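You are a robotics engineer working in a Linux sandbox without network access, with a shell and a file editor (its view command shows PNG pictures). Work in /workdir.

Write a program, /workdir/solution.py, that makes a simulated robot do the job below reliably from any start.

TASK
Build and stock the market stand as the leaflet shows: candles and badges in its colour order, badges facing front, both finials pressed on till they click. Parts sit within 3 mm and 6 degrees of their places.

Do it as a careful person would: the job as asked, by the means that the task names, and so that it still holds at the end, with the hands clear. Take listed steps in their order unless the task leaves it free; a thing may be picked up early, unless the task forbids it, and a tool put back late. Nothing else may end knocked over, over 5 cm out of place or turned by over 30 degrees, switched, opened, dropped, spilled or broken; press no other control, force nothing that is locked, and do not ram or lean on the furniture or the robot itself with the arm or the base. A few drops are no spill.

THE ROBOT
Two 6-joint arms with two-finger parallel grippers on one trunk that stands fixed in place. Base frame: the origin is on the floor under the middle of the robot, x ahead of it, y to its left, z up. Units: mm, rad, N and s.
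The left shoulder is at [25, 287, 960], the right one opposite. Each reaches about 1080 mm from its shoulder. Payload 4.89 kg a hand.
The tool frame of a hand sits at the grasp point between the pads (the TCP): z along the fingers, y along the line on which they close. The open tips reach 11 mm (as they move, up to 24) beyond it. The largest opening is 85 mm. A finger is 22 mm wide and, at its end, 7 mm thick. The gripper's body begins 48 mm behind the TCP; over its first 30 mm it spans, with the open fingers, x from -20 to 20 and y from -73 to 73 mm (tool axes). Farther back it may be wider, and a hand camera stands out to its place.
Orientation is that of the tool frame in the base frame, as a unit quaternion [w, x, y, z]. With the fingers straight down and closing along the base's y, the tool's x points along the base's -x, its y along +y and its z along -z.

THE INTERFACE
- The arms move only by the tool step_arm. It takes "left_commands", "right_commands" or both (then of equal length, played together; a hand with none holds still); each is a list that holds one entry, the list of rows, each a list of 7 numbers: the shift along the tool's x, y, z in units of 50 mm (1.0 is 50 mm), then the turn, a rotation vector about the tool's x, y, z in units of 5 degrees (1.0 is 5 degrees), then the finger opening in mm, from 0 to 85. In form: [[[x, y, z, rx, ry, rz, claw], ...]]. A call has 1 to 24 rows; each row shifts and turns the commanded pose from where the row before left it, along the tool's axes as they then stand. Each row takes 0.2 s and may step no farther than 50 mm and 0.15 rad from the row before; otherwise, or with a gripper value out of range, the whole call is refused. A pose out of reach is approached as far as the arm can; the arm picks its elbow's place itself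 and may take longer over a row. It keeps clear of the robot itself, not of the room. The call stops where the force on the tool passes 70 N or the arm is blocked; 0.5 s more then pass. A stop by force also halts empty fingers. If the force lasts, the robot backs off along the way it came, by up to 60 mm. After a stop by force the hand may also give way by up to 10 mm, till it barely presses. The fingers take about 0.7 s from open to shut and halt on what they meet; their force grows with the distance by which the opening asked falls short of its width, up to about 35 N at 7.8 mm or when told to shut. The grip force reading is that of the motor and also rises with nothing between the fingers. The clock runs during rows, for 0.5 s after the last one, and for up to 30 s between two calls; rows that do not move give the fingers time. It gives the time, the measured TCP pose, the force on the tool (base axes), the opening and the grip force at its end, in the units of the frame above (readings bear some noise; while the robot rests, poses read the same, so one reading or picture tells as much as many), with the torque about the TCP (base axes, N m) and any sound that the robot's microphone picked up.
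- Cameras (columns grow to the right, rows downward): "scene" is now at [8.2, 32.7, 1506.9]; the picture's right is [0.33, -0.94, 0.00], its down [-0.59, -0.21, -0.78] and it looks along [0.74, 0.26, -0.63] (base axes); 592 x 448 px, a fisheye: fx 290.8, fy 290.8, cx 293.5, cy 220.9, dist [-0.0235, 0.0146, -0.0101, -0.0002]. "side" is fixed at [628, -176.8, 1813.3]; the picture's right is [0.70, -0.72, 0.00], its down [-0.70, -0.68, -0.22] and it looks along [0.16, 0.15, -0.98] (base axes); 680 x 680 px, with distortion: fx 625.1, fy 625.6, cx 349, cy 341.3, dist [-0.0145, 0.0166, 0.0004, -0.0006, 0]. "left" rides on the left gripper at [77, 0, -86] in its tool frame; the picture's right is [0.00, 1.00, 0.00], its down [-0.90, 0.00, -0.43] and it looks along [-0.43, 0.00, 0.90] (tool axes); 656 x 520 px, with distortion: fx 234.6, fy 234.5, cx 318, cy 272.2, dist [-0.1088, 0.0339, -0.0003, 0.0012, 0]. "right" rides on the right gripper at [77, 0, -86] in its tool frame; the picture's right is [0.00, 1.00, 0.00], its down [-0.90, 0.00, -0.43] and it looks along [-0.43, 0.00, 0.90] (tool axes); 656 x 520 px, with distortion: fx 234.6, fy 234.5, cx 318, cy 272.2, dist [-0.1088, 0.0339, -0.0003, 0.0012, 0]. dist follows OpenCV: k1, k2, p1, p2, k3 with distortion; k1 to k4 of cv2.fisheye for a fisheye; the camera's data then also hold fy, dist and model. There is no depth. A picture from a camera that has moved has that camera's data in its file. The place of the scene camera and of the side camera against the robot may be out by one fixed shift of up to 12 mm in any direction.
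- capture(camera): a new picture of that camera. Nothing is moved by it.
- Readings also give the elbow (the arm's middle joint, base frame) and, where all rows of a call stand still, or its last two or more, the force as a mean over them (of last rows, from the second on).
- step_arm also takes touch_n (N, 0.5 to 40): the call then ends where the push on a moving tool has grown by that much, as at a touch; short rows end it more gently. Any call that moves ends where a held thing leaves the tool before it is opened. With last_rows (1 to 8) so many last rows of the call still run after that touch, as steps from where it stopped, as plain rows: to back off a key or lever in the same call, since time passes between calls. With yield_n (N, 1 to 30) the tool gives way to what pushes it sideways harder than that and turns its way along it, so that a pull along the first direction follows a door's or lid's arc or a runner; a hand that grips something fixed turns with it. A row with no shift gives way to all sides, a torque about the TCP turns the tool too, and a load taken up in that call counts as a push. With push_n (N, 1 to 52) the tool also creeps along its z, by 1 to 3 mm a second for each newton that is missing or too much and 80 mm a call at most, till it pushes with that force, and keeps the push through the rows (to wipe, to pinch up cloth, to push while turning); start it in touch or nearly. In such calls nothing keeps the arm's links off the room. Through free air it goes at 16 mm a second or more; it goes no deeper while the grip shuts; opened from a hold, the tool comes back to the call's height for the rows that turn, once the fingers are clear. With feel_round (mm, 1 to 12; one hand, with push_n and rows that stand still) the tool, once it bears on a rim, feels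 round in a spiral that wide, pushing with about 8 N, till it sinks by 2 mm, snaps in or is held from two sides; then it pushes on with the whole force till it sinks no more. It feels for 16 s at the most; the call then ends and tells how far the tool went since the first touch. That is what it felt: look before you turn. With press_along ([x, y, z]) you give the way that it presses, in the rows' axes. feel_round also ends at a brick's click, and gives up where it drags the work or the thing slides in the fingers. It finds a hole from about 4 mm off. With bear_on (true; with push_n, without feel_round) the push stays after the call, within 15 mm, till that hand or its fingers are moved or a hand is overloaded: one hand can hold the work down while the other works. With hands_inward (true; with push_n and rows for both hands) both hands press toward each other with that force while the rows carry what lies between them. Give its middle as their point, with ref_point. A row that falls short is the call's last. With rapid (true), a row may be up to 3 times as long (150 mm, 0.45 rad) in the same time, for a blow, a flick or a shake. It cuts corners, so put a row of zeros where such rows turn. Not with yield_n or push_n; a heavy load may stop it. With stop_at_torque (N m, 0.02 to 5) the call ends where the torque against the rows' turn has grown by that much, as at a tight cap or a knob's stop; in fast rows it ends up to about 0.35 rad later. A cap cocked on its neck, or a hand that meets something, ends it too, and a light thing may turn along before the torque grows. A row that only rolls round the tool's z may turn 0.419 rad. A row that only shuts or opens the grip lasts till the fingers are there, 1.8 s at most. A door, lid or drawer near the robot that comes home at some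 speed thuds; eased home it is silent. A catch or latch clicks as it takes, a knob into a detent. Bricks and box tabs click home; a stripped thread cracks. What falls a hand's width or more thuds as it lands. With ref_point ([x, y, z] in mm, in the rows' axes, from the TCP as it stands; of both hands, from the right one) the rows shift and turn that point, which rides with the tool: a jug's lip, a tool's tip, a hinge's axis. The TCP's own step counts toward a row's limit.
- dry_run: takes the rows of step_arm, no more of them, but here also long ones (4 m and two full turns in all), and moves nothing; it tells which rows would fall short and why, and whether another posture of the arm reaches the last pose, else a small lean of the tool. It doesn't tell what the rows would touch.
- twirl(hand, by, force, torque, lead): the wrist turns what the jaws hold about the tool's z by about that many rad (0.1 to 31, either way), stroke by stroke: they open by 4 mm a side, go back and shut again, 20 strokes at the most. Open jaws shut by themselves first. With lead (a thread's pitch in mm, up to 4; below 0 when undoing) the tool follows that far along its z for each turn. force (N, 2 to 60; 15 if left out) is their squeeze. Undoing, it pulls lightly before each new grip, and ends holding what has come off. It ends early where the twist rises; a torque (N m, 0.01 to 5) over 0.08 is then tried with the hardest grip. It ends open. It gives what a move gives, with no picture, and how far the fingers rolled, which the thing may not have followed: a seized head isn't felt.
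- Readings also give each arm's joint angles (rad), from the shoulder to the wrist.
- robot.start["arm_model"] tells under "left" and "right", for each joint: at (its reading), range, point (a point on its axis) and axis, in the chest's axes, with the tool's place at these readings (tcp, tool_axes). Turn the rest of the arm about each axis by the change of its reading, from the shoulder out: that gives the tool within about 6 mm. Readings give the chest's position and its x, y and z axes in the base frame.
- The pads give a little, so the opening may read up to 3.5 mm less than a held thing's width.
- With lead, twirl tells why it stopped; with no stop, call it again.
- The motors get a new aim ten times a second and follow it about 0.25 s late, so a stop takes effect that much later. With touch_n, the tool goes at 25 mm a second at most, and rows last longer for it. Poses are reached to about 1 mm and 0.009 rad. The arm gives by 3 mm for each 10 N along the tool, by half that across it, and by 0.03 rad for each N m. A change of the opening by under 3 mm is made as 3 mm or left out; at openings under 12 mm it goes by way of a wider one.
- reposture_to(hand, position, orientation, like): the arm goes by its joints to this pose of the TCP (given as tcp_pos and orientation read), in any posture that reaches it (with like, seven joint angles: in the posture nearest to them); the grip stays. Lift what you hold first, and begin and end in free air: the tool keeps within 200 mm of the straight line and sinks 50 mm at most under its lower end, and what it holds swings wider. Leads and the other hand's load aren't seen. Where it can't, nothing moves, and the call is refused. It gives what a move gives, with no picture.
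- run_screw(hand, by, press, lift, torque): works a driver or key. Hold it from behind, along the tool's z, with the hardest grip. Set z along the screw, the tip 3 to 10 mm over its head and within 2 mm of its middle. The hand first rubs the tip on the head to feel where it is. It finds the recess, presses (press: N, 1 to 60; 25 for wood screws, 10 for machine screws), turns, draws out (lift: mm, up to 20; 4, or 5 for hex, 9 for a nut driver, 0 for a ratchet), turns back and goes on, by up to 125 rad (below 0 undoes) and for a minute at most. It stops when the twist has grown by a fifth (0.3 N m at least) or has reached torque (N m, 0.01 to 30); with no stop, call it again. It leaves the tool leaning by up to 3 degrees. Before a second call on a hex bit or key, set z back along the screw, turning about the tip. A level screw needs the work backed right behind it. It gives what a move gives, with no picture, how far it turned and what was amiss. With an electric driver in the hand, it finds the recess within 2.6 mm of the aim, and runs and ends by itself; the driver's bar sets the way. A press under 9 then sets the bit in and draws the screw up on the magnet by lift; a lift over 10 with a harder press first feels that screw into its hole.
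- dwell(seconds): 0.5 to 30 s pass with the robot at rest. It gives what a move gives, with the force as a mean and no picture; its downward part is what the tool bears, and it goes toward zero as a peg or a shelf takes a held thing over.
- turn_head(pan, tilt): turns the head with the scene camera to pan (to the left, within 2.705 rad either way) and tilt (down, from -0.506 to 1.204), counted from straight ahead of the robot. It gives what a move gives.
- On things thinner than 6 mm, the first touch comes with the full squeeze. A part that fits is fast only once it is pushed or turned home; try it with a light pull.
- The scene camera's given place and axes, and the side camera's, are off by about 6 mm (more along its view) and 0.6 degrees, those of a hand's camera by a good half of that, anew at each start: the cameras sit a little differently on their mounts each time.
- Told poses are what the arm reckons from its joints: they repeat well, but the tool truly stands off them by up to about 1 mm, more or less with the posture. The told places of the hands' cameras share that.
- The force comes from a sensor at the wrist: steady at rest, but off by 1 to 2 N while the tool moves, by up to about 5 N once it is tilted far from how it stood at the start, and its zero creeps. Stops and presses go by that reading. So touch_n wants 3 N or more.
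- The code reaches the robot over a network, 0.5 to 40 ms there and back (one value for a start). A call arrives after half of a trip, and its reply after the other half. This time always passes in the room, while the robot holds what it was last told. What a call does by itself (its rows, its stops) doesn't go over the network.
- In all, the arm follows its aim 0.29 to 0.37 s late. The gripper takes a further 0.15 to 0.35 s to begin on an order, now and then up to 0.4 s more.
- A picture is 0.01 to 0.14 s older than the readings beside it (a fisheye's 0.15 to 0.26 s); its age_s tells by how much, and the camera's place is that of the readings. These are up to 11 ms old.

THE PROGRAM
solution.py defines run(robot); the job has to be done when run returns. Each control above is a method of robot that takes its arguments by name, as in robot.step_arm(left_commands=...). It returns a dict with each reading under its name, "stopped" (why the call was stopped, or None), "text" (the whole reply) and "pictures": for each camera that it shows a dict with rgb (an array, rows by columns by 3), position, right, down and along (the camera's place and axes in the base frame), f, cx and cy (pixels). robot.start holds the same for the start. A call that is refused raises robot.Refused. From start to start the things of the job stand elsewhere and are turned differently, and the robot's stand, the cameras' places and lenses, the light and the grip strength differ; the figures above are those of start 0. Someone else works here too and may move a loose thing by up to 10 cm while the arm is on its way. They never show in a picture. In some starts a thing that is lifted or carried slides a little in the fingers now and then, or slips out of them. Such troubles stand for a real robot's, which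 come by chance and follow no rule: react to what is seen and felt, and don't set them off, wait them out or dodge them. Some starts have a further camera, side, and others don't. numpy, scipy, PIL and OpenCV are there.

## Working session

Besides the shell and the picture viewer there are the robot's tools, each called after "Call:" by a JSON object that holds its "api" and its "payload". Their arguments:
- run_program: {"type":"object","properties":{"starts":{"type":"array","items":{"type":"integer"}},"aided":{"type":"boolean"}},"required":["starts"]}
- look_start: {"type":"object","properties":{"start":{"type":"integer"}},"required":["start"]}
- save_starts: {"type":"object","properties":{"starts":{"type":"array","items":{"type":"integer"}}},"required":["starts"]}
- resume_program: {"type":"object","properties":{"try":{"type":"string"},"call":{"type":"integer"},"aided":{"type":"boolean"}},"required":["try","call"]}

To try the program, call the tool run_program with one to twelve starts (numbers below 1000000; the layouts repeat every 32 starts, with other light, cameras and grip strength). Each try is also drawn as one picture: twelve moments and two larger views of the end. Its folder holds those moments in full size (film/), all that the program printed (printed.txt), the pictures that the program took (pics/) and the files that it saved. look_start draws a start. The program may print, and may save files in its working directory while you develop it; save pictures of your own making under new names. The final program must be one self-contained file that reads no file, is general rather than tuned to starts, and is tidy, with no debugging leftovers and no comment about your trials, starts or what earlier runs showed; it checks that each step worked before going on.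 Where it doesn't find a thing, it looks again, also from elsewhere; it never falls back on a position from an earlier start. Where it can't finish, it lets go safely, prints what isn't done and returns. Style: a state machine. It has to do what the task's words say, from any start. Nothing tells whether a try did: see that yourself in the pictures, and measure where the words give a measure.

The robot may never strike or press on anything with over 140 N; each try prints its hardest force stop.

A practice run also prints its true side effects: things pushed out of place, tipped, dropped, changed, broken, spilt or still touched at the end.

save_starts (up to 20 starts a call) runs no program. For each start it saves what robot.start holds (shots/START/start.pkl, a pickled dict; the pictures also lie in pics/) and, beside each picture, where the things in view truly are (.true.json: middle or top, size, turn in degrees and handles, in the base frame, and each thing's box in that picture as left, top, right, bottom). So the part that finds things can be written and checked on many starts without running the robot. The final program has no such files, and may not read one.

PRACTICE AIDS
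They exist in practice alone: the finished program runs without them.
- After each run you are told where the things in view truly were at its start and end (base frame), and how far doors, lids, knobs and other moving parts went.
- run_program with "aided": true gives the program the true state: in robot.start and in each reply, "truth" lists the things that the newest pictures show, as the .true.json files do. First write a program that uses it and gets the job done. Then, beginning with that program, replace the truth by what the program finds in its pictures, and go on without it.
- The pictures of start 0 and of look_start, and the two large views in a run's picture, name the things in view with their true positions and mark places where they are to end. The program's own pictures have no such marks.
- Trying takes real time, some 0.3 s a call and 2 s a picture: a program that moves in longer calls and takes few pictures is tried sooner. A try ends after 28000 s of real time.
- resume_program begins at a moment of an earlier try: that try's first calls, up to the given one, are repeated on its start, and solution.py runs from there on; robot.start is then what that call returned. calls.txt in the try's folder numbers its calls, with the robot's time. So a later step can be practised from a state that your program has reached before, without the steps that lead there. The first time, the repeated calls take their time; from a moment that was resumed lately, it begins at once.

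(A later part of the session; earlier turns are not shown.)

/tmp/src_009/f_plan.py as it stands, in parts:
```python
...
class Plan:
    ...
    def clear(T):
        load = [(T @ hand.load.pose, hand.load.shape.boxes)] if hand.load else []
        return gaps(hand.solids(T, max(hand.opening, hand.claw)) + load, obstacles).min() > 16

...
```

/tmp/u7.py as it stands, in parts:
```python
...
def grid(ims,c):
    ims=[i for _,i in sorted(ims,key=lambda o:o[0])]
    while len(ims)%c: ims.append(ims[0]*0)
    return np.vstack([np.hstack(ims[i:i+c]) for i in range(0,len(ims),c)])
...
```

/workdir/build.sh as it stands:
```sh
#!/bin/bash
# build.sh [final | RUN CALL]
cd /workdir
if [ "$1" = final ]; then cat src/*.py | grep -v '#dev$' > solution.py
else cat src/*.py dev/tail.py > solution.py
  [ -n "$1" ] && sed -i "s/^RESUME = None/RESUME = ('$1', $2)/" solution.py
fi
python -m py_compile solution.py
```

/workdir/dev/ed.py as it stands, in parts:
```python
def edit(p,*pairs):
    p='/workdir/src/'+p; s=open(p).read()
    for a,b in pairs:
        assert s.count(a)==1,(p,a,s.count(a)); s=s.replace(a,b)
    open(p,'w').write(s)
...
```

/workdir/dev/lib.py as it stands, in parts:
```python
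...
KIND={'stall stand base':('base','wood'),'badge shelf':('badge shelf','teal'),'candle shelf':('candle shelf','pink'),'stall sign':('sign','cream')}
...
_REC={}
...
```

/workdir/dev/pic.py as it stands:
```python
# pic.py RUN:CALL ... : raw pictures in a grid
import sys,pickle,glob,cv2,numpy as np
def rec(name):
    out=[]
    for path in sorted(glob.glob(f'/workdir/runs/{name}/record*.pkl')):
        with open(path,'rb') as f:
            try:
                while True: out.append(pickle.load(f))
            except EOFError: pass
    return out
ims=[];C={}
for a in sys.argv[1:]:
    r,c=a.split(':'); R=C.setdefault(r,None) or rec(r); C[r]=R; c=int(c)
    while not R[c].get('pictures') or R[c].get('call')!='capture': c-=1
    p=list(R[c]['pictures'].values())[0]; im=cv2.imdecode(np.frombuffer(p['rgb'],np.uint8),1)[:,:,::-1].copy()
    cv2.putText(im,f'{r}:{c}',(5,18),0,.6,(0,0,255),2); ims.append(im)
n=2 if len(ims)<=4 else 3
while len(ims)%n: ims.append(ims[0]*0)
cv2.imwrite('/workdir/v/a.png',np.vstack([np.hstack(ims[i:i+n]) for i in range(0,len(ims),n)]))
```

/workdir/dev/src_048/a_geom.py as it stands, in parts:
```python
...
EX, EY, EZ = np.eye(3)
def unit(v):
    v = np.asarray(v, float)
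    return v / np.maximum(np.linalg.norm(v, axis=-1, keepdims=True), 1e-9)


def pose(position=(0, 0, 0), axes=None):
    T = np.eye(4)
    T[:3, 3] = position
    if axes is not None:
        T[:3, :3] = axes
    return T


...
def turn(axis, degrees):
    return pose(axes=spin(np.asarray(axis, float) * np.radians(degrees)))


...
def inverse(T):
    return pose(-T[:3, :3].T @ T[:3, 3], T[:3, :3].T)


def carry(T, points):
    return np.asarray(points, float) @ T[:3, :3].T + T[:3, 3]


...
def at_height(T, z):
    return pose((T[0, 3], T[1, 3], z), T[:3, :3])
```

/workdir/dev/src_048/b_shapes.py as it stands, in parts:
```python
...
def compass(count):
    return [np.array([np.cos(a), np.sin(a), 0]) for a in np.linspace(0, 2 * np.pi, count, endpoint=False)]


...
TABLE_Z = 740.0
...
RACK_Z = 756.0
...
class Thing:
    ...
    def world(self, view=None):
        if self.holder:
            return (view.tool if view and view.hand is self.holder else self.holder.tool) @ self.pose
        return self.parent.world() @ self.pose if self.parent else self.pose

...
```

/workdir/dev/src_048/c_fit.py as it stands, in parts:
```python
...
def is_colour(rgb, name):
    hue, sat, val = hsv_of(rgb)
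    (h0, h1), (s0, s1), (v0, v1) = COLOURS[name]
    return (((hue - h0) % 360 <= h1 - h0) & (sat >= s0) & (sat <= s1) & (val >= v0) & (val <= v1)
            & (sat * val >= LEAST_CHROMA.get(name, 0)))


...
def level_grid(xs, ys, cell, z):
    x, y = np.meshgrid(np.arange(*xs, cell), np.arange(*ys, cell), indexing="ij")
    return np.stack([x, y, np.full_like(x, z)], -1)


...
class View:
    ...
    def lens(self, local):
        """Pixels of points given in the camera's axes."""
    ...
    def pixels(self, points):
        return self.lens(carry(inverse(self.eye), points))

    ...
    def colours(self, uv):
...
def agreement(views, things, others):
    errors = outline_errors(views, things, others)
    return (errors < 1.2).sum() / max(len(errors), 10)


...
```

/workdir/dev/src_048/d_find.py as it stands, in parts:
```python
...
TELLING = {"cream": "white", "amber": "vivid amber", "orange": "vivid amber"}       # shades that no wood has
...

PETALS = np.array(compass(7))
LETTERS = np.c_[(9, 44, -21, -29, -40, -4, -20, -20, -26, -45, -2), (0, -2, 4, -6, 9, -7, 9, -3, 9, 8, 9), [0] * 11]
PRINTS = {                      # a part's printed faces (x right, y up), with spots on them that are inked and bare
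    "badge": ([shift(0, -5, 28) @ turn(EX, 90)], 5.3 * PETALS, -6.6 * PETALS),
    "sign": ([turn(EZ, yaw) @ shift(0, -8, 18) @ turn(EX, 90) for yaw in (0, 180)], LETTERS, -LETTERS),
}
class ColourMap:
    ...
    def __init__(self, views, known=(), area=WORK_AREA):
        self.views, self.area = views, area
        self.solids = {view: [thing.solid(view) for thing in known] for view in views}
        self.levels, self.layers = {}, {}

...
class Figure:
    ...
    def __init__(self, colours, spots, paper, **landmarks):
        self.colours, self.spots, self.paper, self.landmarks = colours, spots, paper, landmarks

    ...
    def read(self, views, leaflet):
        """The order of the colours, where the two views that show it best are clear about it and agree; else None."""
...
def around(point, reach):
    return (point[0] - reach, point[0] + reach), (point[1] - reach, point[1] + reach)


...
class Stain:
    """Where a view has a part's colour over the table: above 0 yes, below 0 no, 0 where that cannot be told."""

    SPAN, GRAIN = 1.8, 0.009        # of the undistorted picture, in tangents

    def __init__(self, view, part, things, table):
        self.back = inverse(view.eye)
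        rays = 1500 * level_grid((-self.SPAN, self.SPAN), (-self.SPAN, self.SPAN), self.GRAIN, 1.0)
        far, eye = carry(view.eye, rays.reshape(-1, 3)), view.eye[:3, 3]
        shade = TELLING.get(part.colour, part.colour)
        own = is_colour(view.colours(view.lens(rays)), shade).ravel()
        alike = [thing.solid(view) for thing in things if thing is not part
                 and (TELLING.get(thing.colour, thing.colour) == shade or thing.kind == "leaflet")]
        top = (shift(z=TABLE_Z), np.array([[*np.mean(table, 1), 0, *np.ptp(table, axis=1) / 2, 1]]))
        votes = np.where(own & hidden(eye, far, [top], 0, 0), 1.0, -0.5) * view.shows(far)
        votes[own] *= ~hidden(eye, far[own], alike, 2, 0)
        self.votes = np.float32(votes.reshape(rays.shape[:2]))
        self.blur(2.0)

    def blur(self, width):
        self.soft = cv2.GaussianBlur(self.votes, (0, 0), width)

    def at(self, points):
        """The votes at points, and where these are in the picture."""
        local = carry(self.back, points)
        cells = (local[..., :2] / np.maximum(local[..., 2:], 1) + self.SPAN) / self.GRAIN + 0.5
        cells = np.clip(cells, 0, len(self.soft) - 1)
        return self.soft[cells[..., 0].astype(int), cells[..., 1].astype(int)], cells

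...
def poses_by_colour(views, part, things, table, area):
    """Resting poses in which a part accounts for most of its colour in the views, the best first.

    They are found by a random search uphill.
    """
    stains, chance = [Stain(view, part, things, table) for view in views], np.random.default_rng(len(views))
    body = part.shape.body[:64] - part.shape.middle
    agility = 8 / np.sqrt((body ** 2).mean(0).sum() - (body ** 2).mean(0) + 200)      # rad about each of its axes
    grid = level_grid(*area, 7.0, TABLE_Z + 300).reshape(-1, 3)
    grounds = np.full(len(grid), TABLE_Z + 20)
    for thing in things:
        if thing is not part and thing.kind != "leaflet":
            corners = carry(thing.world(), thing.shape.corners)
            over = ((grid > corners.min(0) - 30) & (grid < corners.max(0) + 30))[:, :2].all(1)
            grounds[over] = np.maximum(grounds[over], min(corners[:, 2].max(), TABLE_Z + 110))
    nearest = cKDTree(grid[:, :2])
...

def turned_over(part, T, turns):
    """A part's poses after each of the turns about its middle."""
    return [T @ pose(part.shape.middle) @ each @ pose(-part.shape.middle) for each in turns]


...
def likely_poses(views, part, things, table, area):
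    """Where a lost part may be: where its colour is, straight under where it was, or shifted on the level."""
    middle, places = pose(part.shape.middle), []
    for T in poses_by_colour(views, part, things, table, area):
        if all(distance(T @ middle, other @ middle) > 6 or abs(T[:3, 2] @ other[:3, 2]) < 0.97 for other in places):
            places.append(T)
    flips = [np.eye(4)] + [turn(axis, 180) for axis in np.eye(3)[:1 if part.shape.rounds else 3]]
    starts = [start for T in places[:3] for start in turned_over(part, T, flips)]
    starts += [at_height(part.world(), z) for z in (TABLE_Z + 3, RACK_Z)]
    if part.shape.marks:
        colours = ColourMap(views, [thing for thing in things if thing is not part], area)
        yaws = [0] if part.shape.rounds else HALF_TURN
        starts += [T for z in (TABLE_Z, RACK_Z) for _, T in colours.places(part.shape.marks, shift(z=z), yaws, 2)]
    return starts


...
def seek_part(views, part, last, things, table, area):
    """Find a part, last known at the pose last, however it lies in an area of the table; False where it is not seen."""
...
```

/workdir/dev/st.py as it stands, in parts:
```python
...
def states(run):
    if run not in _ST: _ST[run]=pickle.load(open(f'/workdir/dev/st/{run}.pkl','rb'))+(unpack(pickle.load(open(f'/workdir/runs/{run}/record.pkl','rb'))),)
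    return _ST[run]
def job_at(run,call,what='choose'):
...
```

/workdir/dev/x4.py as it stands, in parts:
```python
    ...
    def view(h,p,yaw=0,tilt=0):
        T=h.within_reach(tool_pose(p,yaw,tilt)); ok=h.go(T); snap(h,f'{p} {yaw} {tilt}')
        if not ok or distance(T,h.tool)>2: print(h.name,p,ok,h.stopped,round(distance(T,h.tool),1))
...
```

View /workdir/v/a.png

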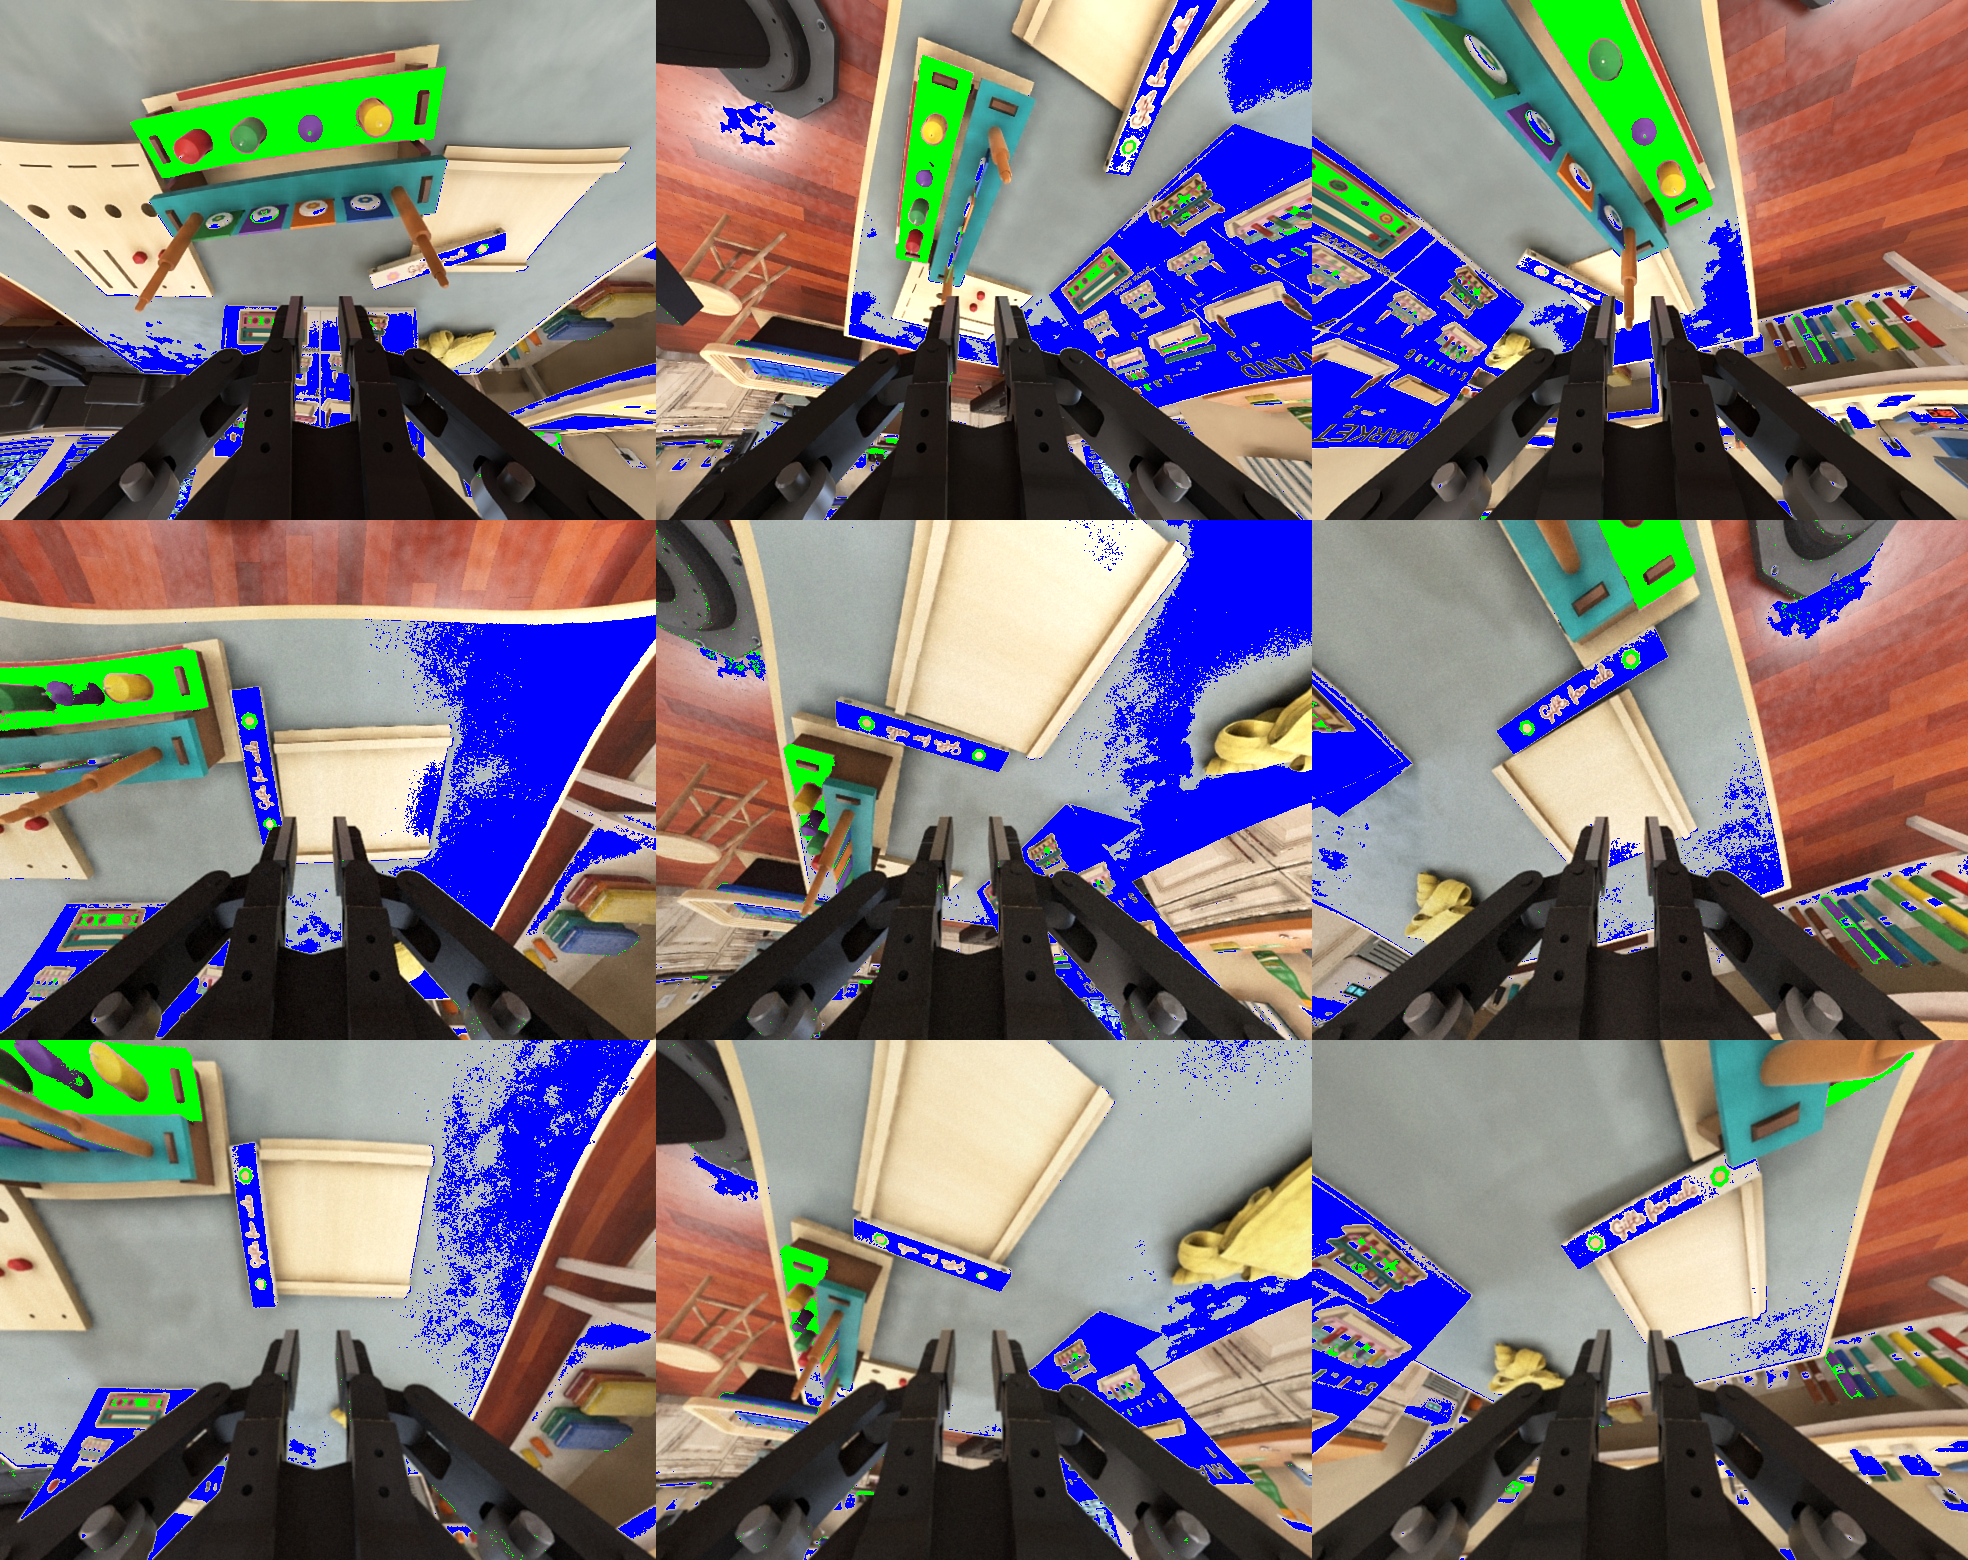

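```bash
cd /workdir && ls dev dev/st; cat /tmp/st31*.txt; grep -l "DROP cream\|cream sign.*slipped" runs/*/log.txt runs/*/printed.txt 2>/dev/null | cut -d/ -f2 | sort -u | tr '\n' ' '
```

```text
dev:
a_geom.py
b_shapes.py
c_fit.py
calls.py
cases.py
chk.py
col.py
dither.py
dl.py
dl.sh
ed.py
end024.txt
end041.txt
end048.txt
fake.py
fin.py
final_024.py
final_030.py
final_041.py
final_048.py
ins.py
leaf0.py
leafs.py
lf
lf.py
lg.sh
lib.py
m2.py
meas.py
mont.py
ov.py
pic.py
rect.py
replay.py
replay_tail.py
sheet2.py
src_016
src_024
src_030
src_036
src_041
src_048
st
st.py
stat.py
states.py
surv.py
t_all.py
t_cover.py
t_find.py
t_free.py
t_lay.py
t_leaf.py
t_mask.py
t_plan.py
t_prof.py
t_read.py
t_sign.py
t_slide.py
t_tray.py
tail.py
tr.py
x1.py
x2.py
x3.py
x4.py
xlib.py

dev/st:
015_start152.pkl
015_start153.pkl
015_start154.pkl
015_start155.pkl
015_start156.pkl
015_start157.pkl
017_start161.pkl
017_start162.pkl
017_start163.pkl
017_start164.pkl
019_start188.pkl
019_start189.pkl
023_start192.pkl
023_start194.pkl
023_start195.pkl
023_start197.pkl
023_start198.pkl
023_start199.pkl
027_start213.pkl
036_start1027.pkl
040_start300.pkl
040_start301.pkl
040_start302.pkl
040_start304.pkl
040_start305.pkl
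040_start306.pkl
040_start307.pkl
040_start308.pkl
040_start309.pkl
040_start310.pkl
040_start311.pkl
049_start313.pkl
049_start314.pkl
049_start319.pkl
049_start313 23 {'calls': 928, 't': 1552.2, 'pics': 203}
049_start314 29 {'calls': 909, 't': 1481.8, 'pics': 226}
049_start319 18 {'calls': 1115, 't': 1748.7, 'pics': 214}
023_start192 023_start193 023_start194 023_start195 023_start197 023_start198 023_start199 027_start217 040_start302 040_start305 040_start310 042_start305 045_start302 049_start310 049_start312 049_start313 049_start314 049_start315 049_start316 049_start317 049_start318 049_start319 049_start320 
```

```bash
cd /workdir && cat > /tmp/a.py <<'E'
exec(open('/workdir/dev/st.py').read())
J,p=job_at('049_start319',960,'seek'); J2,p2=job_at('049_start319',960,'choose')
ims=[]
for v in J.seen:
  for face in PRINTS['sign'][0]:
    F=p2.world()@face
    if (v.eye-F)[:3,3]@F[:3,2]>0:
        g=level_grid((-112,112),(-18,18),0.25,0.0)
        rgb=v.colours(v.pixels(carry(F,g))); m=is_colour(rgb,'pink')
        print([g[m&(s*g[...,0]>60)].mean(0)[:2] for s in (1,-1)],[np.ptp(g[m&(s*g[...,0]>60)][:,0]) for s in (1,-1) if (m&(s*g[...,0]>60)).any()], np.median(rgb[m],0))
        ims.append(np.uint8(np.clip(rgb,0,255)).transpose(1,0,2)[::-1,:,::-1])
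grid(ims,1)
E
python /tmp/a.py 2>&1 | grep -v -i warn
```

```text
[array([74.2,  0.3]), array([-74.5,  -0.1])] [np.float64(19.0), np.float64(9.5)] [225.4 166.9 184.8]
[array([74.3, -0.8]), array([-78.6,  -3.7])] [np.float64(17.25), np.float64(14.75)] [219.  158.4 172.4]
[array([74.2,  0. ]), array([-74.6,   0.1])] [np.float64(18.75), np.float64(17.25)] [225.8 163.9 181.2]
[array([74.3, -0.2]), array([-74.4,  -0.3])] [np.float64(20.0), np.float64(18.5)] [228.8 164.  189.1]
[array([74.6,  0.4]), array([-74.8,   0.1])] [np.float64(19.75), np.float64(19.25)] [240.6 183.6 203.2]
[array([74.8, -0.2]), array([-74.4,  -0.1])] [np.float64(19.25), np.float64(18.5)] [226.  157.9 181.4]
```

```bash
cd /workdir && python - <<'E'
exec(open('/workdir/dev/ed.py').read())
edit('d_find.py',
('''PETALS = np.array(compass(7))
''','''FLOWER_SPAN = 149.0             # between the two pink flowers on a face of the sign
PETALS = np.array(compass(7))
'''),
('''    """Where a view has a part's colour over the table: above 0 yes, below 0 no, 0 where that cannot be told."""
''','''    """Where a view has a shade of a part over the table: above 0 yes, below 0 no, 0 where that cannot be told."""
'''),
('''    def __init__(self, view, part, things, table):
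''','''    def __init__(self, view, part, shade, things, table):
'''),
('''        shade = TELLING.get(part.colour, part.colour)
        own = is_colour(view.colours(view.lens(rays)), shade).ravel()
''','''        own = is_colour(view.colours(view.lens(rays)), shade).ravel()
'''),
('''    stains, chance = [Stain(view, part, things, table) for view in views], np.random.default_rng(len(views))
    body = part.shape.body[:64] - part.shape.middle
''','''    stains = [Stain(view, part, TELLING.get(part.colour, part.colour), things, table) for view in views]
    body, chance = part.shape.body[:64] - part.shape.middle, np.random.default_rng(len(views))
'''),
('''def turned_over(part, T, turns):
''','''def poses_by_flowers(views, sign, things, table):
    """Poses of the sign that put the flowers of one face at two spots that are pink in several views."""
    stains = [Stain(view, sign, "pink", things, table) for view in views]
    for stain in stains:
        stain.votes = np.maximum(stain.votes, 0)
        stain.blur(2.0)
    spots = np.reshape([level_grid(*table, 6.0, z) for z in TABLE_Z + np.arange(12, 200, 7.0)], (-1, 3))
    votes = np.sqrt([stain.at(spots)[0] for stain in stains])
    scores, peaks = votes.sum(0) - 0.9 * votes.max(0), []
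    for _ in range(16):
        peaks.append((scores.max(), spots[scores.argmax()]))
        scores[np.linalg.norm(spots - peaks[-1][1], axis=1) < 20] = 0
    pairs = [(a * b * np.exp(-((np.linalg.norm(p - q) - FLOWER_SPAN) / 12) ** 2), (p + q) / 2, unit(p - q))
             for (a, p), (b, q) in itertools.combinations(peaks, 2) if b > 0]
    return [pose(middle) @ turn(EZ, np.degrees(np.arctan2(y, x))) @ turn(EY, -np.degrees(np.arcsin(z)))
            @ turn(EX, roll) @ inverse(PRINTS["sign"][0][0])
            for _, middle, (x, y, z) in sorted(pairs, key=lambda pair: -pair[0])[:2] for roll in range(-90, 91, 30)]


def turned_over(part, T, turns):
'''),
('''    starts += [at_height(part.world(), z) for z in (TABLE_Z + 3, RACK_Z)]
''','''    starts += [at_height(part.world(), z) for z in (TABLE_Z + 3, RACK_Z)]
    if part.kind == "sign" and views:
        starts += [part.world()] + poses_by_flowers(views, part, things, table)
'''))
E
cat > dev/t_seek.py <<'E'
# t_seek.py KIND N RUN...: redo the first N recorded seeks of a kind with the current code
exec(open('/workdir/dev/st.py').read())
kind,n=sys.argv[1],int(sys.argv[2])
for run in sys.argv[3:]:
    out=states(run)[0]
    for c in [c for c in out if c['what']=='seek' and c['things'][c['part']][0]==kind][:n]:
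        J,p=job_at(run,c['call'],'seek'); t=time.time()
        second=len(J.seen) in (6,10)
        ok=seek_part(J.seen,p,p.world(),J.things,J.area,around(p.middle(),60) if second else J.area)
        print(run,c['call'],len(J.seen),ok,*((p.middle().round(),p.world()[:3,0],p.world()[:3,2],round(agreement(J.seen,[p],J.things),2)) if ok else ()),round(time.time()-t,1),flush=True)
    _REC.clear()
E
cat /tmp/st31*.txt; export OMP_NUM_THREADS=1 OPENBLAS_NUM_THREADS=1; python dev/t_seek.py sign 4 049_start313 049_start314 049_start319
```

```text
049_start313 23 {'calls': 928, 't': 1552.2, 'pics': 203}
049_start314 29 {'calls': 909, 't': 1481.8, 'pics': 226}
049_start319 18 {'calls': 1115, 't': 1748.7, 'pics': 214}
049_start313 683 3 False 10.4
049_start313 709 7 True [867. 326. 761.] [-0.4  0.9 -0.1] [-0.9 -0.4 -0.1] 0.86 18.8
049_start313 724 3 False 7.5
049_start313 731 6 True [867. 325. 762.] [-0.4  0.9 -0.1] [-0.9 -0.4 -0.1] 0.84 12.4
049_start314 577 3 True [859. 207. 748.] [-1.  -0.1 -0. ] [ 0.1 -1.  -0. ] 0.93 7.0
049_start314 600 7 True [860. 207. 747.] [1.  0.1 0. ] [-0.1  1.  -0. ] 0.91 17.1
049_start314 617 3 True [860. 207. 748.] [-1.  -0.1 -0. ] [ 0.1 -1.  -0. ] 0.91 7.1
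049_start314 639 7 True [860. 206. 748.] [ 1.   0.1 -0. ] [-0.1  1.  -0. ] 0.73 15.5
049_start319 877 3 True [803. 216. 758.] [-1.  -0.1 -0.1] [ 0.1 -1.  -0.1] 0.93 7.4
049_start319 902 7 True [803. 216. 757.] [-1.  -0.1 -0.1] [ 0.1 -1.  -0.1] 0.88 16.4
049_start319 919 3 True [803. 216. 758.] [-1.  -0.1 -0.1] [ 0.1 -1.  -0.2] 0.95 7.9
049_start319 942 7 False 15.3
```

```bash
cd /workdir && ps aux | grep states.py | head -3; tail -3 /tmp/st312.txt /tmp/st318.txt; free -m | head -2; export OMP_NUM_THREADS=1 OPENBLAS_NUM_THREADS=1; (pgrep -f states.py >/dev/null || nohup python dev/states.py 049_start318 049_start312 > /tmp/st312.txt 2>&1 &) ; python dev/t_seek.py sign 2 023_start192 023_start194 023_start195 023_start197 023_start198 023_start199 040_start302 040_start305 040_start310; for r in 023_start192 023_start194 023_start195 023_start197 023_start198 023_start199 040_start302 040_start305 040_start310; do echo $r $(sed -n '/DROP cream/,$p' runs/$r/log.txt | grep -m1 "found"); done
```

```text
agent    19166  0.0  0.0   4324  2600 ?        S    03:11   0:00 grep states.py
               total        used        free      shared  buff/cache   available
Mem:            3984         386        3083          13         786        3597
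023_start192 628 3 True [846. 169. 762.] [-1.   0.1  0. ] [-0.1 -0.9 -0.3] 0.95 8.5
023_start192 637 6 True [846. 169. 763.] [-1.   0.1  0. ] [-0.1 -0.9 -0.3] 0.76 12.8
023_start194 566 3 True [769. 208. 770.] [ 1.  -0.  -0.1] [0.1 0.  1. ] 0.97 7.5
023_start194 575 6 True [768. 208. 771.] [ 1.  -0.  -0.1] [0.1 0.  1. ] 0.88 13.4
023_start195 578 3 True [788. 119. 748.] [ 1. -0. -0.] [0. 1. 0.] 0.73 6.7
023_start195 602 7 True [788. 119. 748.] [ 1. -0.  0.] [0.  1.  0.1] 0.66 13.9
023_start197 589 3 True [763.  72. 751.] [-0.9 -0.4 -0. ] [ 0.4 -0.9 -0. ] 0.84 7.9
023_start197 614 7 True [763.  72. 751.] [-0.9 -0.4 -0. ] [ 0.4 -0.9 -0. ] 0.86 16.0
023_start198 675 3 True [853. 306. 758.] [-1.   0.   0.1] [-0. -1.  0.] 0.93 8.3
023_start198 684 6 True [853. 306. 758.] [-1.   0.   0.1] [-0. -1.  0.] 0.61 14.5
023_start199 655 3 True [776. 151. 747.] [-1. -0.  0.] [ 0. -1.  0.] 0.87 8.2
023_start199 664 6 True [776. 151. 748.] [-1. -0. -0.] [ 0. -1.  0.] 0.77 13.4
040_start302 785 3 True [796. 279. 764.] [ 0.9 -0.5  0. ] [ 0.5  0.9 -0. ] 0.92 8.1
040_start302 808 7 True [796. 279. 763.] [ 0.9 -0.5  0. ] [0.5 0.9 0. ] 0.9 16.5
040_start305 638 3 True [800. 297. 763.] [-0.9  0.4 -0. ] [-0.4 -0.9 -0. ] 0.96 8.4
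040_start305 645 6 True [800. 296. 764.] [-0.9  0.4 -0. ] [-0.4 -0.9  0. ] 0.55 13.9
040_start310 1003 3 True [773. 146. 757.] [ 1.   0.1 -0. ] [-0.  0.  1.] 1.0 8.1
040_start310 1010 6 True [773. 146. 758.] [ 1.   0.1 -0. ] [0. 0. 1.] 0.44 12.7
023_start192 [637 996s p141] found [846.3 168.9 762.6] [-0.1 -0.9 0.4] [-0.1 -0.4 -0.9]
023_start194 [575 806s p122] found [768.5 207.9 770.6] [0.1 0. 1. ] [ 0. 1. -0.]
023_start195
023_start197 [624 874s p134] found [762.8 71.8 751.3] [-0.4 0.9 0. ] [ 0. 0. -1.]
023_start198 [684 1005s p152] found [853.3 306. 757.8] [-0. -1. 0.] [0.1 0. 1. ]
023_start199 [664 976s p137] found [775.7 150.9 747.7] [ 0. -1. 0.] [-0. 0. 1.]
040_start302
040_start305 [645 1006s p145] found [798.5 297.2 764.2] [0.4 0.9 0. ] [ 0. -0. -1.]
040_start310 [1010 1893s p242] found [773.1 146.1 757.8] [0. 0. 1.] [-0.1 1. -0. ]tail: option used in invalid context -- 3
```

```bash
cd /workdir && export OMP_NUM_THREADS=1 OPENBLAS_NUM_THREADS=1; for i in $(seq 55); do pgrep -f "dev/states.py 049" >/dev/null || break; sleep 10; done; cat /tmp/st312.txt; cat swap.py
```

```text
# swap.py RUN CALL: replay a run with its own code, and go on with the code in src from that call
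import sys,glob
run,call=sys.argv[1],int(sys.argv[2])
old=open(f'/workdir/runs/{run}/solution.py').read()
new=''.join(open(f).read() for f in sorted(glob.glob('/workdir/src/*.py')))
old+=f'''
RESUME = ({run!r}, {call})
NEW_SOURCE = {new!r}
_dump = Recorder.dump
def _swap(s, x):
    _dump(s, x)
    if CLOCK['calls'] + 1 == {call} and s.i:
        import gc
        G = globals(); olds = {{v: k for k, v in G.items() if isinstance(v, type) and v.__module__ == G['__name__'] and k not in ('Recorder', 'Trouble')}}
        objs = [o for o in gc.get_objects() if type(o) in olds]; keep = G['run']
        exec(compile(NEW_SOURCE, 'new', 'exec'), G); G['run'] = keep
        for o in objs:
            o.__class__ = G[olds[type(o)].replace('DropJob', 'Job')]
            if isinstance(o, Thing): o.shape = SHAPES[o.kind]
        Job.unread = set()
        log('SWAPPED')
Recorder.dump = _swap
'''
open('/workdir/solution.py','w').write(old)
if len(sys.argv)>3:
    pairs=[(sys.argv[i],int(sys.argv[i+1])) for i in range(1,len(sys.argv),2)]
    T={p:float(next(l for l in open(f'/workdir/runs/{p[0]}/calls.txt') if l.split()[0]==str(p[1])).split()[1]) for p in pairs}
    old=old.replace(f"CLOCK['calls'] + 1 == {call} and","CLOCK['calls'] + 1 == RESUME[1] and")+f'''
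_run = run
def run(robot):
    global RESUME
    T = {T!r}
    RESUME = min(T, key=lambda p: abs(T[p] - robot.start['t']))
    _run(robot)
'''
    open('/workdir/solution.py','w').write(old); print(T)
```

```bash
cd /workdir && export OMP_NUM_THREADS=1 OPENBLAS_NUM_THREADS=1; python dev/states.py 049_start318 > /tmp/st318.txt 2>&1 & cd /workdir; export OMP_NUM_THREADS=1 OPENBLAS_NUM_THREADS=1; python dev/states.py 049_start312; wait; cat /tmp/st318.txt; python dev/t_seek.py sign 4 049_start312 049_start318
```

```text
049_start312 797 3 True [733. 114. 762.] [ 0.2 -1.  -0. ] [-0.1 -0.1  1. ] 0.72 7.0
049_start312 821 7 True [770. 113. 833.] [-0.5  0.5  0.7] [-0.3 -0.9  0.4] 0.93 16.2
049_start312 837 3 True [1108.  100.  810.] [-0.9 -0.   0.5] [0.5 0.1 0.9] 0.17 7.1
049_start312 846 6 False 10.4
049_start318 647 3 True [799. 239. 749.] [1. 0. 0.] [-0.  1. -0.] 0.9 8.3
049_start318 670 7 True [801. 239. 748.] [1. 0. 0.] [-0.  1.  0.] 0.63 17.0
049_start318 689 3 True [801. 239. 748.] [1. 0. 0.] [-0.  1. -0.] 0.96 8.7
049_start318 712 7 True [801. 239. 748.] [1. 0. 0.] [-0.  1.  0.] 0.73 15.2
```

```bash
cd /workdir && ./build.sh; python dev/fake.py | tail -1; python swap.py 049_start312 786 049_start314 568 049_start318 637
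```

```text
The stand is built and stocked.
{('049_start312', 786): 1242.8, ('049_start314', 568): 875.1, ('049_start318', 637): 907.7}
```

Call:
{"api": "resume_program", "payload": {"try": "049_start314", "call": 568}}

```text
start 314: the program ran to its end; ended at 1244 s after 183 calls; force stops 0; side effects: none; picture: runs/050_start314/film.png
truly, at the start (base frame, mm): stall stand base middle [891.0, 50.0, 750.0], turned -172.0 degrees; stepped side middle [984.0, -299.0, 794.0], turned -91.0 degrees; stepped side middle [982.0, -354.0, 794.0], turned -91.0 degrees; badge shelf middle [905.0, 337.0, 762.0], turned 3.0 degrees; candle shelf middle [900.0, 427.0, 762.0], turned 3.0 degrees; badge card middle [793.0, -231.0, 772.0], turned -91.0 degrees; badge card middle [790.0, -346.0, 772.0], turned -91.0 degrees; badge card middle [794.0, -173.0, 772.0], turned -91.0 degrees; badge card middle [791.0, -288.0, 772.0], turned -91.0 degrees; stall candle middle [859.0, -290.0, 786.0], turned -91.0 degrees; stall candle middle [862.0, -174.0, 786.0], turned -91.0 degrees; stall candle middle [858.0, -348.0, 786.0], turned -91.0 degrees; stall candle middle [860.0, -232.0, 786.0], turned -91.0 degrees; sign post middle [1032.0, -175.0, 809.0], turned -91.0 degrees; sign post middle [1030.0, -235.0, 809.0], turned -91.0 degrees; stall sign middle [859.0, 233.0, 772.0], turned -174.0 degrees
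truly, at the end (base frame, mm): stall stand base middle [777.0, 31.0, 750.0], turned -85.0 degrees; stepped side middle [768.0, 155.0, 798.0], turned -85.0 degrees; stepped side middle [789.0, -94.0, 798.0], turned -85.0 degrees; badge shelf middle [808.0, 33.0, 838.0], turned -85.0 degrees; candle shelf middle [749.0, 28.0, 802.0], turned -85.0 degrees; badge card middle [799.0, 99.0, 863.0], turned -85.0 degrees; badge card middle [803.0, 54.0, 863.0], turned -85.0 degrees; badge card middle [807.0, 10.0, 863.0], turned -85.0 degrees; badge card middle [810.0, -34.0, 863.0], turned -85.0 degrees; stall candle middle [742.0, 108.0, 802.0], turned -70.0 degrees; stall candle middle [746.0, 54.0, 802.0], turned -70.0 degrees; stall candle middle [751.0, 1.0, 802.0], turned -70.0 degrees; stall candle middle [755.0, -53.0, 803.0], turned -70.0 degrees; sign post middle [817.0, -67.0, 896.0], turned -70.0 degrees; sign post middle [800.0, 133.0, 896.0], turned -55.0 degrees; stall sign middle [809.0, 33.0, 932.0], turned 95.0 degrees
The leaflet shows the badges blue, orange, purple, green and the candles yellow, purple, green, red.
blue badge: dev drop
blue badge: no grip reaches both the part and its place
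blue badge: no grip reaches both the part and its place
cream sign: dev drop
cream sign: no grip reaches both the part and its place
The stand is built and stocked.
{'calls': 751, 't': 1243.9, 'pics': 163} 561 157
```

Call:
{"api": "resume_program", "payload": {"try": "049_start318", "call": 637}}

```text
start 318: the program ran to its end; ended at 1220 s after 163 calls; force stops 0; side effects: none; picture: runs/051_start318/film.png
truly, at the start (base frame, mm): stall stand base middle [797.0, 118.0, 750.0], turned 37.0 degrees; stepped side middle [881.0, -254.0, 794.0], turned -93.0 degrees; stepped side middle [878.0, -308.0, 794.0], turned -93.0 degrees; badge shelf middle [800.0, 390.0, 762.0], turned 0.0 degrees; candle shelf middle [800.0, 480.0, 762.0], turned 0.0 degrees; badge card middle [691.0, -180.0, 772.0], turned -93.0 degrees; badge card middle [686.0, -296.0, 772.0], turned -93.0 degrees; badge card middle [694.0, -123.0, 772.0], turned -93.0 degrees; badge card middle [689.0, -238.0, 772.0], turned -93.0 degrees; stall candle middle [756.0, -242.0, 786.0], turned -93.0 degrees; stall candle middle [762.0, -126.0, 786.0], turned -93.0 degrees; stall candle middle [753.0, -300.0, 786.0], turned -93.0 degrees; stall candle middle [759.0, -184.0, 786.0], turned -93.0 degrees; sign post middle [932.0, -131.0, 809.0], turned -93.0 degrees; sign post middle [929.0, -191.0, 809.0], turned -93.0 degrees; stall sign middle [800.0, 315.0, 774.0], turned 0.0 degrees
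truly, at the end (base frame, mm): stall stand base middle [737.0, 22.0, 750.0], turned -3.0 degrees; stepped side middle [862.0, 17.0, 798.0], turned -3.0 degrees; stepped side middle [612.0, 29.0, 798.0], turned -3.0 degrees; badge shelf middle [739.0, 53.0, 838.0], turned -3.0 degrees; candle shelf middle [735.0, -6.0, 802.0], turned -3.0 degrees; badge card middle [672.0, 53.0, 863.0], turned -3.0 degrees; badge card middle [716.0, 52.0, 863.0], turned -3.0 degrees; badge card middle [760.0, 48.0, 863.0], turned -3.0 degrees; badge card middle [804.0, 46.0, 863.0], turned -3.0 degrees; stall candle middle [655.0, -3.0, 802.0], turned -18.0 degrees; stall candle middle [708.0, -6.0, 803.0], turned -3.0 degrees; stall candle middle [762.0, -8.0, 803.0], turned -2.0 degrees; stall candle middle [816.0, -11.0, 802.0], turned -18.0 degrees; sign post middle [838.0, 48.0, 896.0], turned -77.0 degrees; sign post middle [639.0, 59.0, 896.0], turned -93.0 degrees; stall sign middle [739.0, 53.0, 932.0], turned -3.0 degrees
The leaflet shows the badges blue, orange, purple, green and the candles yellow, purple, green, red.
green badge: dev drop
amber post: the part does not go in
cream sign: dev drop
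The stand is built and stocked.
{'calls': 800, 't': 1220.2, 'pics': 164} 468 130
```

Call:
{"api": "resume_program", "payload": {"try": "049_start312", "call": 786}}

```text
start 312: the program ran to its end; ended at 1994 s after 247 calls; force stops 0; side effects: none; picture: runs/052_start312/film.png
truly, at the start (base frame, mm): stall stand base middle [752.0, 62.0, 750.0], turned 167.0 degrees; stepped side middle [900.0, -240.0, 794.0], turned -90.0 degrees; stepped side middle [900.0, -295.0, 794.0], turned -90.0 degrees; badge shelf middle [780.0, 358.0, 762.0], turned -18.0 degrees; candle shelf middle [807.0, 444.0, 762.0], turned -18.0 degrees; badge card middle [707.0, -176.0, 772.0], turned -90.0 degrees; badge card middle [707.0, -292.0, 772.0], turned -90.0 degrees; badge card middle [707.0, -118.0, 772.0], turned -90.0 degrees; badge card middle [707.0, -234.0, 772.0], turned -90.0 degrees; stall candle middle [775.0, -234.0, 786.0], turned -90.0 degrees; stall candle middle [775.0, -118.0, 786.0], turned -90.0 degrees; stall candle middle [775.0, -292.0, 786.0], turned -90.0 degrees; stall candle middle [775.0, -176.0, 786.0], turned -90.0 degrees; sign post middle [945.0, -115.0, 809.0], turned -90.0 degrees; sign post middle [945.0, -175.0, 809.0], turned -90.0 degrees; stall sign middle [757.0, 287.0, 774.0], turned -18.0 degrees
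truly, at the end (base frame, mm): stall stand base middle [695.0, 77.0, 750.0], turned -91.0 degrees; stepped side middle [693.0, -48.0, 798.0], turned -91.0 degrees; stepped side middle [698.0, 202.0, 798.0], turned -91.0 degrees; badge shelf middle [726.0, 77.0, 838.0], turned -91.0 degrees; candle shelf middle [665.0, 77.0, 802.0], turned -91.0 degrees; badge card middle [723.0, 142.0, 863.0], turned -91.0 degrees; badge card middle [722.0, 99.0, 863.0], turned -91.0 degrees; badge card middle [721.0, 54.0, 863.0], turned -91.0 degrees; badge card middle [721.0, 10.0, 863.0], turned -91.0 degrees; stall candle middle [666.0, 158.0, 802.0], turned -76.0 degrees; stall candle middle [665.0, 104.0, 802.0], turned -61.0 degrees; stall candle middle [664.0, 50.0, 802.0], turned -61.0 degrees; stall candle middle [663.0, -4.0, 802.0], turned -76.0 degrees; sign post middle [727.0, 177.0, 896.0], turned -80.0 degrees; sign post middle [724.0, -24.0, 896.0], turned -169.0 degrees; stall sign middle [811.0, 113.0, 748.0], turned -93.0 degrees
The leaflet shows the badges blue, orange, purple, green and the candles yellow, purple, green, red.
brown side: the side is not where it was
purple badge: dev drop
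purple badge: it is upside down and has to be turned over
amber post: the part slipped out of the fingers
cream sign: dev drop
cream sign: no grip reaches both the part and its place
cream sign: no grip reaches both the part and its place
cream sign: no grip reaches both the part and its place
cream sign: no grip reaches both the part and its place
cream sign: no grip reaches both the part and its place
cream sign: no grip reaches both the part and its place
cream sign: no grip reaches both the part and its place
cream sign: no grip reaches both the part and its place
cream sign: no grip reaches both the part and its place
Not done: cream sign, red finial, red finial
{'calls': 1033, 't': 1993.6, 'pics': 227} 1177 605
```

```bash
cd /workdir && cp dev/final_048.py solution.py; grep -v '^\. ' runs/052_start312/log.txt | sed -n '/SWAPPED/,$p' | grep -v "print\|again" | cut -c1-200; python dev/pic.py 052_start312:860 052_start312:1015
```

```text
[785 1243s p170] SWAPPED
[797 1286s p174] search [ 734.6  114.8 1008. ] 0.76 (48, 150)
[806 1310s p177] found [769.4 114.2 835.2] [-0.3 -0.9  0.4] [-0.8  0.  -0.6]
[812 1350s p177] nudge left [-158.   24.   -0.] [-158.   12.    0.] [ 25.  -73.   -0.6] False [0.1 0.4 0.1] [-0.4 -0.9  2. ]
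[815 1356s p177] TROUBLE nudge no grip reaches both the part and its place
[827 1379s p181] search [795.5  41.4 835.3] 0.92 (62, 447)
[841 1411s p184] found [778.3  92.2 758.3] [-0.7  0.   0.7] [-0.7  0.  -0.7]
[847 1455s p184] nudge left [180.  12.  -0.] [180.  12.  -0.] [ 0. 41.  0.] False [-0.1 -0.2 -0.2] [-0.1 -0.4  1.8]
[850 1460s p184] TROUBLE nudge no grip reaches both the part and its place
[860 1476s p188] search [786.7 127.5 747.9] 0.98 (359, 376)
[860 1476s p188] TROUBLE nudge no grip reaches both the part and its place
[870 1520s p192] search [786.7 127.6 747.9] 0.98 (432, 454)
[875 1558s p192] nudge left [ 23. -24.   0.] [ 23. -24.   0.] [ 22.6 -54.5   0. ] False [-0.4 -0.4  5.1] [-0.8 -1.1  2.4]
[878 1563s p192] TROUBLE nudge no grip reaches both the part and its place
[889 1580s p196] search [802.4  82.7 743.5] 0.98 (411, 552)
[900 1604s p199] found [800.6  82.5 748.8] [-1.   0.1 -0. ] [ 0. -0. -1.]
[905 1643s p199] nudge left [ 90. -36.   0.] [ 90. -36.   0.] [  0. -17.   0.] False [-0.  -0.5  0.2] [ 0.  -2.2  2.4]
[908 1646s p199] TROUBLE nudge no grip reaches both the part and its place
[918 1662s p203] search [800.2  70.  746.9] 0.99 (415, 526)
[929 1686s p206] found [799.8  71.  748.1] [-1.   0.1 -0. ] [ 0. -0. -1.]
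[937 1733s p206] nudge right [180.  12.  -0.] [180.  12.  -0.] [ 0. 47.  0.] False [ 0.9 -0.1 -0. ] [ 0.7 -0.5  0.5]
[940 1738s p206] TROUBLE nudge no grip reaches both the part and its place
[953 1762s p210] search [799.9 114.  745.1] 0.99 (400, 502)
[964 1786s p213] found [799.7 111.8 748.3] [-1.  0. -0.] [ 0. -0. -1.]
[969 1824s p213] nudge left [ -0. -12.  -0.] [ -0. -12.  -0.] [  0. -17.   0.] False [-0.   0.1  4. ] [-0.8 -1.9  3.4]
[972 1828s p213] TROUBLE nudge no grip reaches both the part and its place
[982 1842s p217] search [799.   97.1 746.4] 0.99 (379, 502)
[993 1865s p220] found [798.7 100.8 747.9] [-1.  0. -0.] [ 0. -0. -1.]
[998 1903s p220] nudge left [ 23. -24.   0.] [ 23. -24.   0.] [ 22.6 -54.5   0. ] False [0.4 0.3 0.1] [-0.4 -1.7  1.9]
[1001 1909s p220] TROUBLE nudge no grip reaches both the part and its place
[1014 1930s p224] search [805.8  53.  747.6] 1.0 (351, 431)
[1023 1951s p227] found [803.6  53.  747.6] [-1.   0.1 -0. ] [ 0. -0. -1.]
[1027 1980s p227] nudge right [158.  12.   0.] [158.  12.   0.] [27.2 65.6  0. ] False [0.1 0.3 0.3] [1.1 0.7 0.8]
[1030 1986s p227] TROUBLE nudge no grip reaches both the part and its place
```

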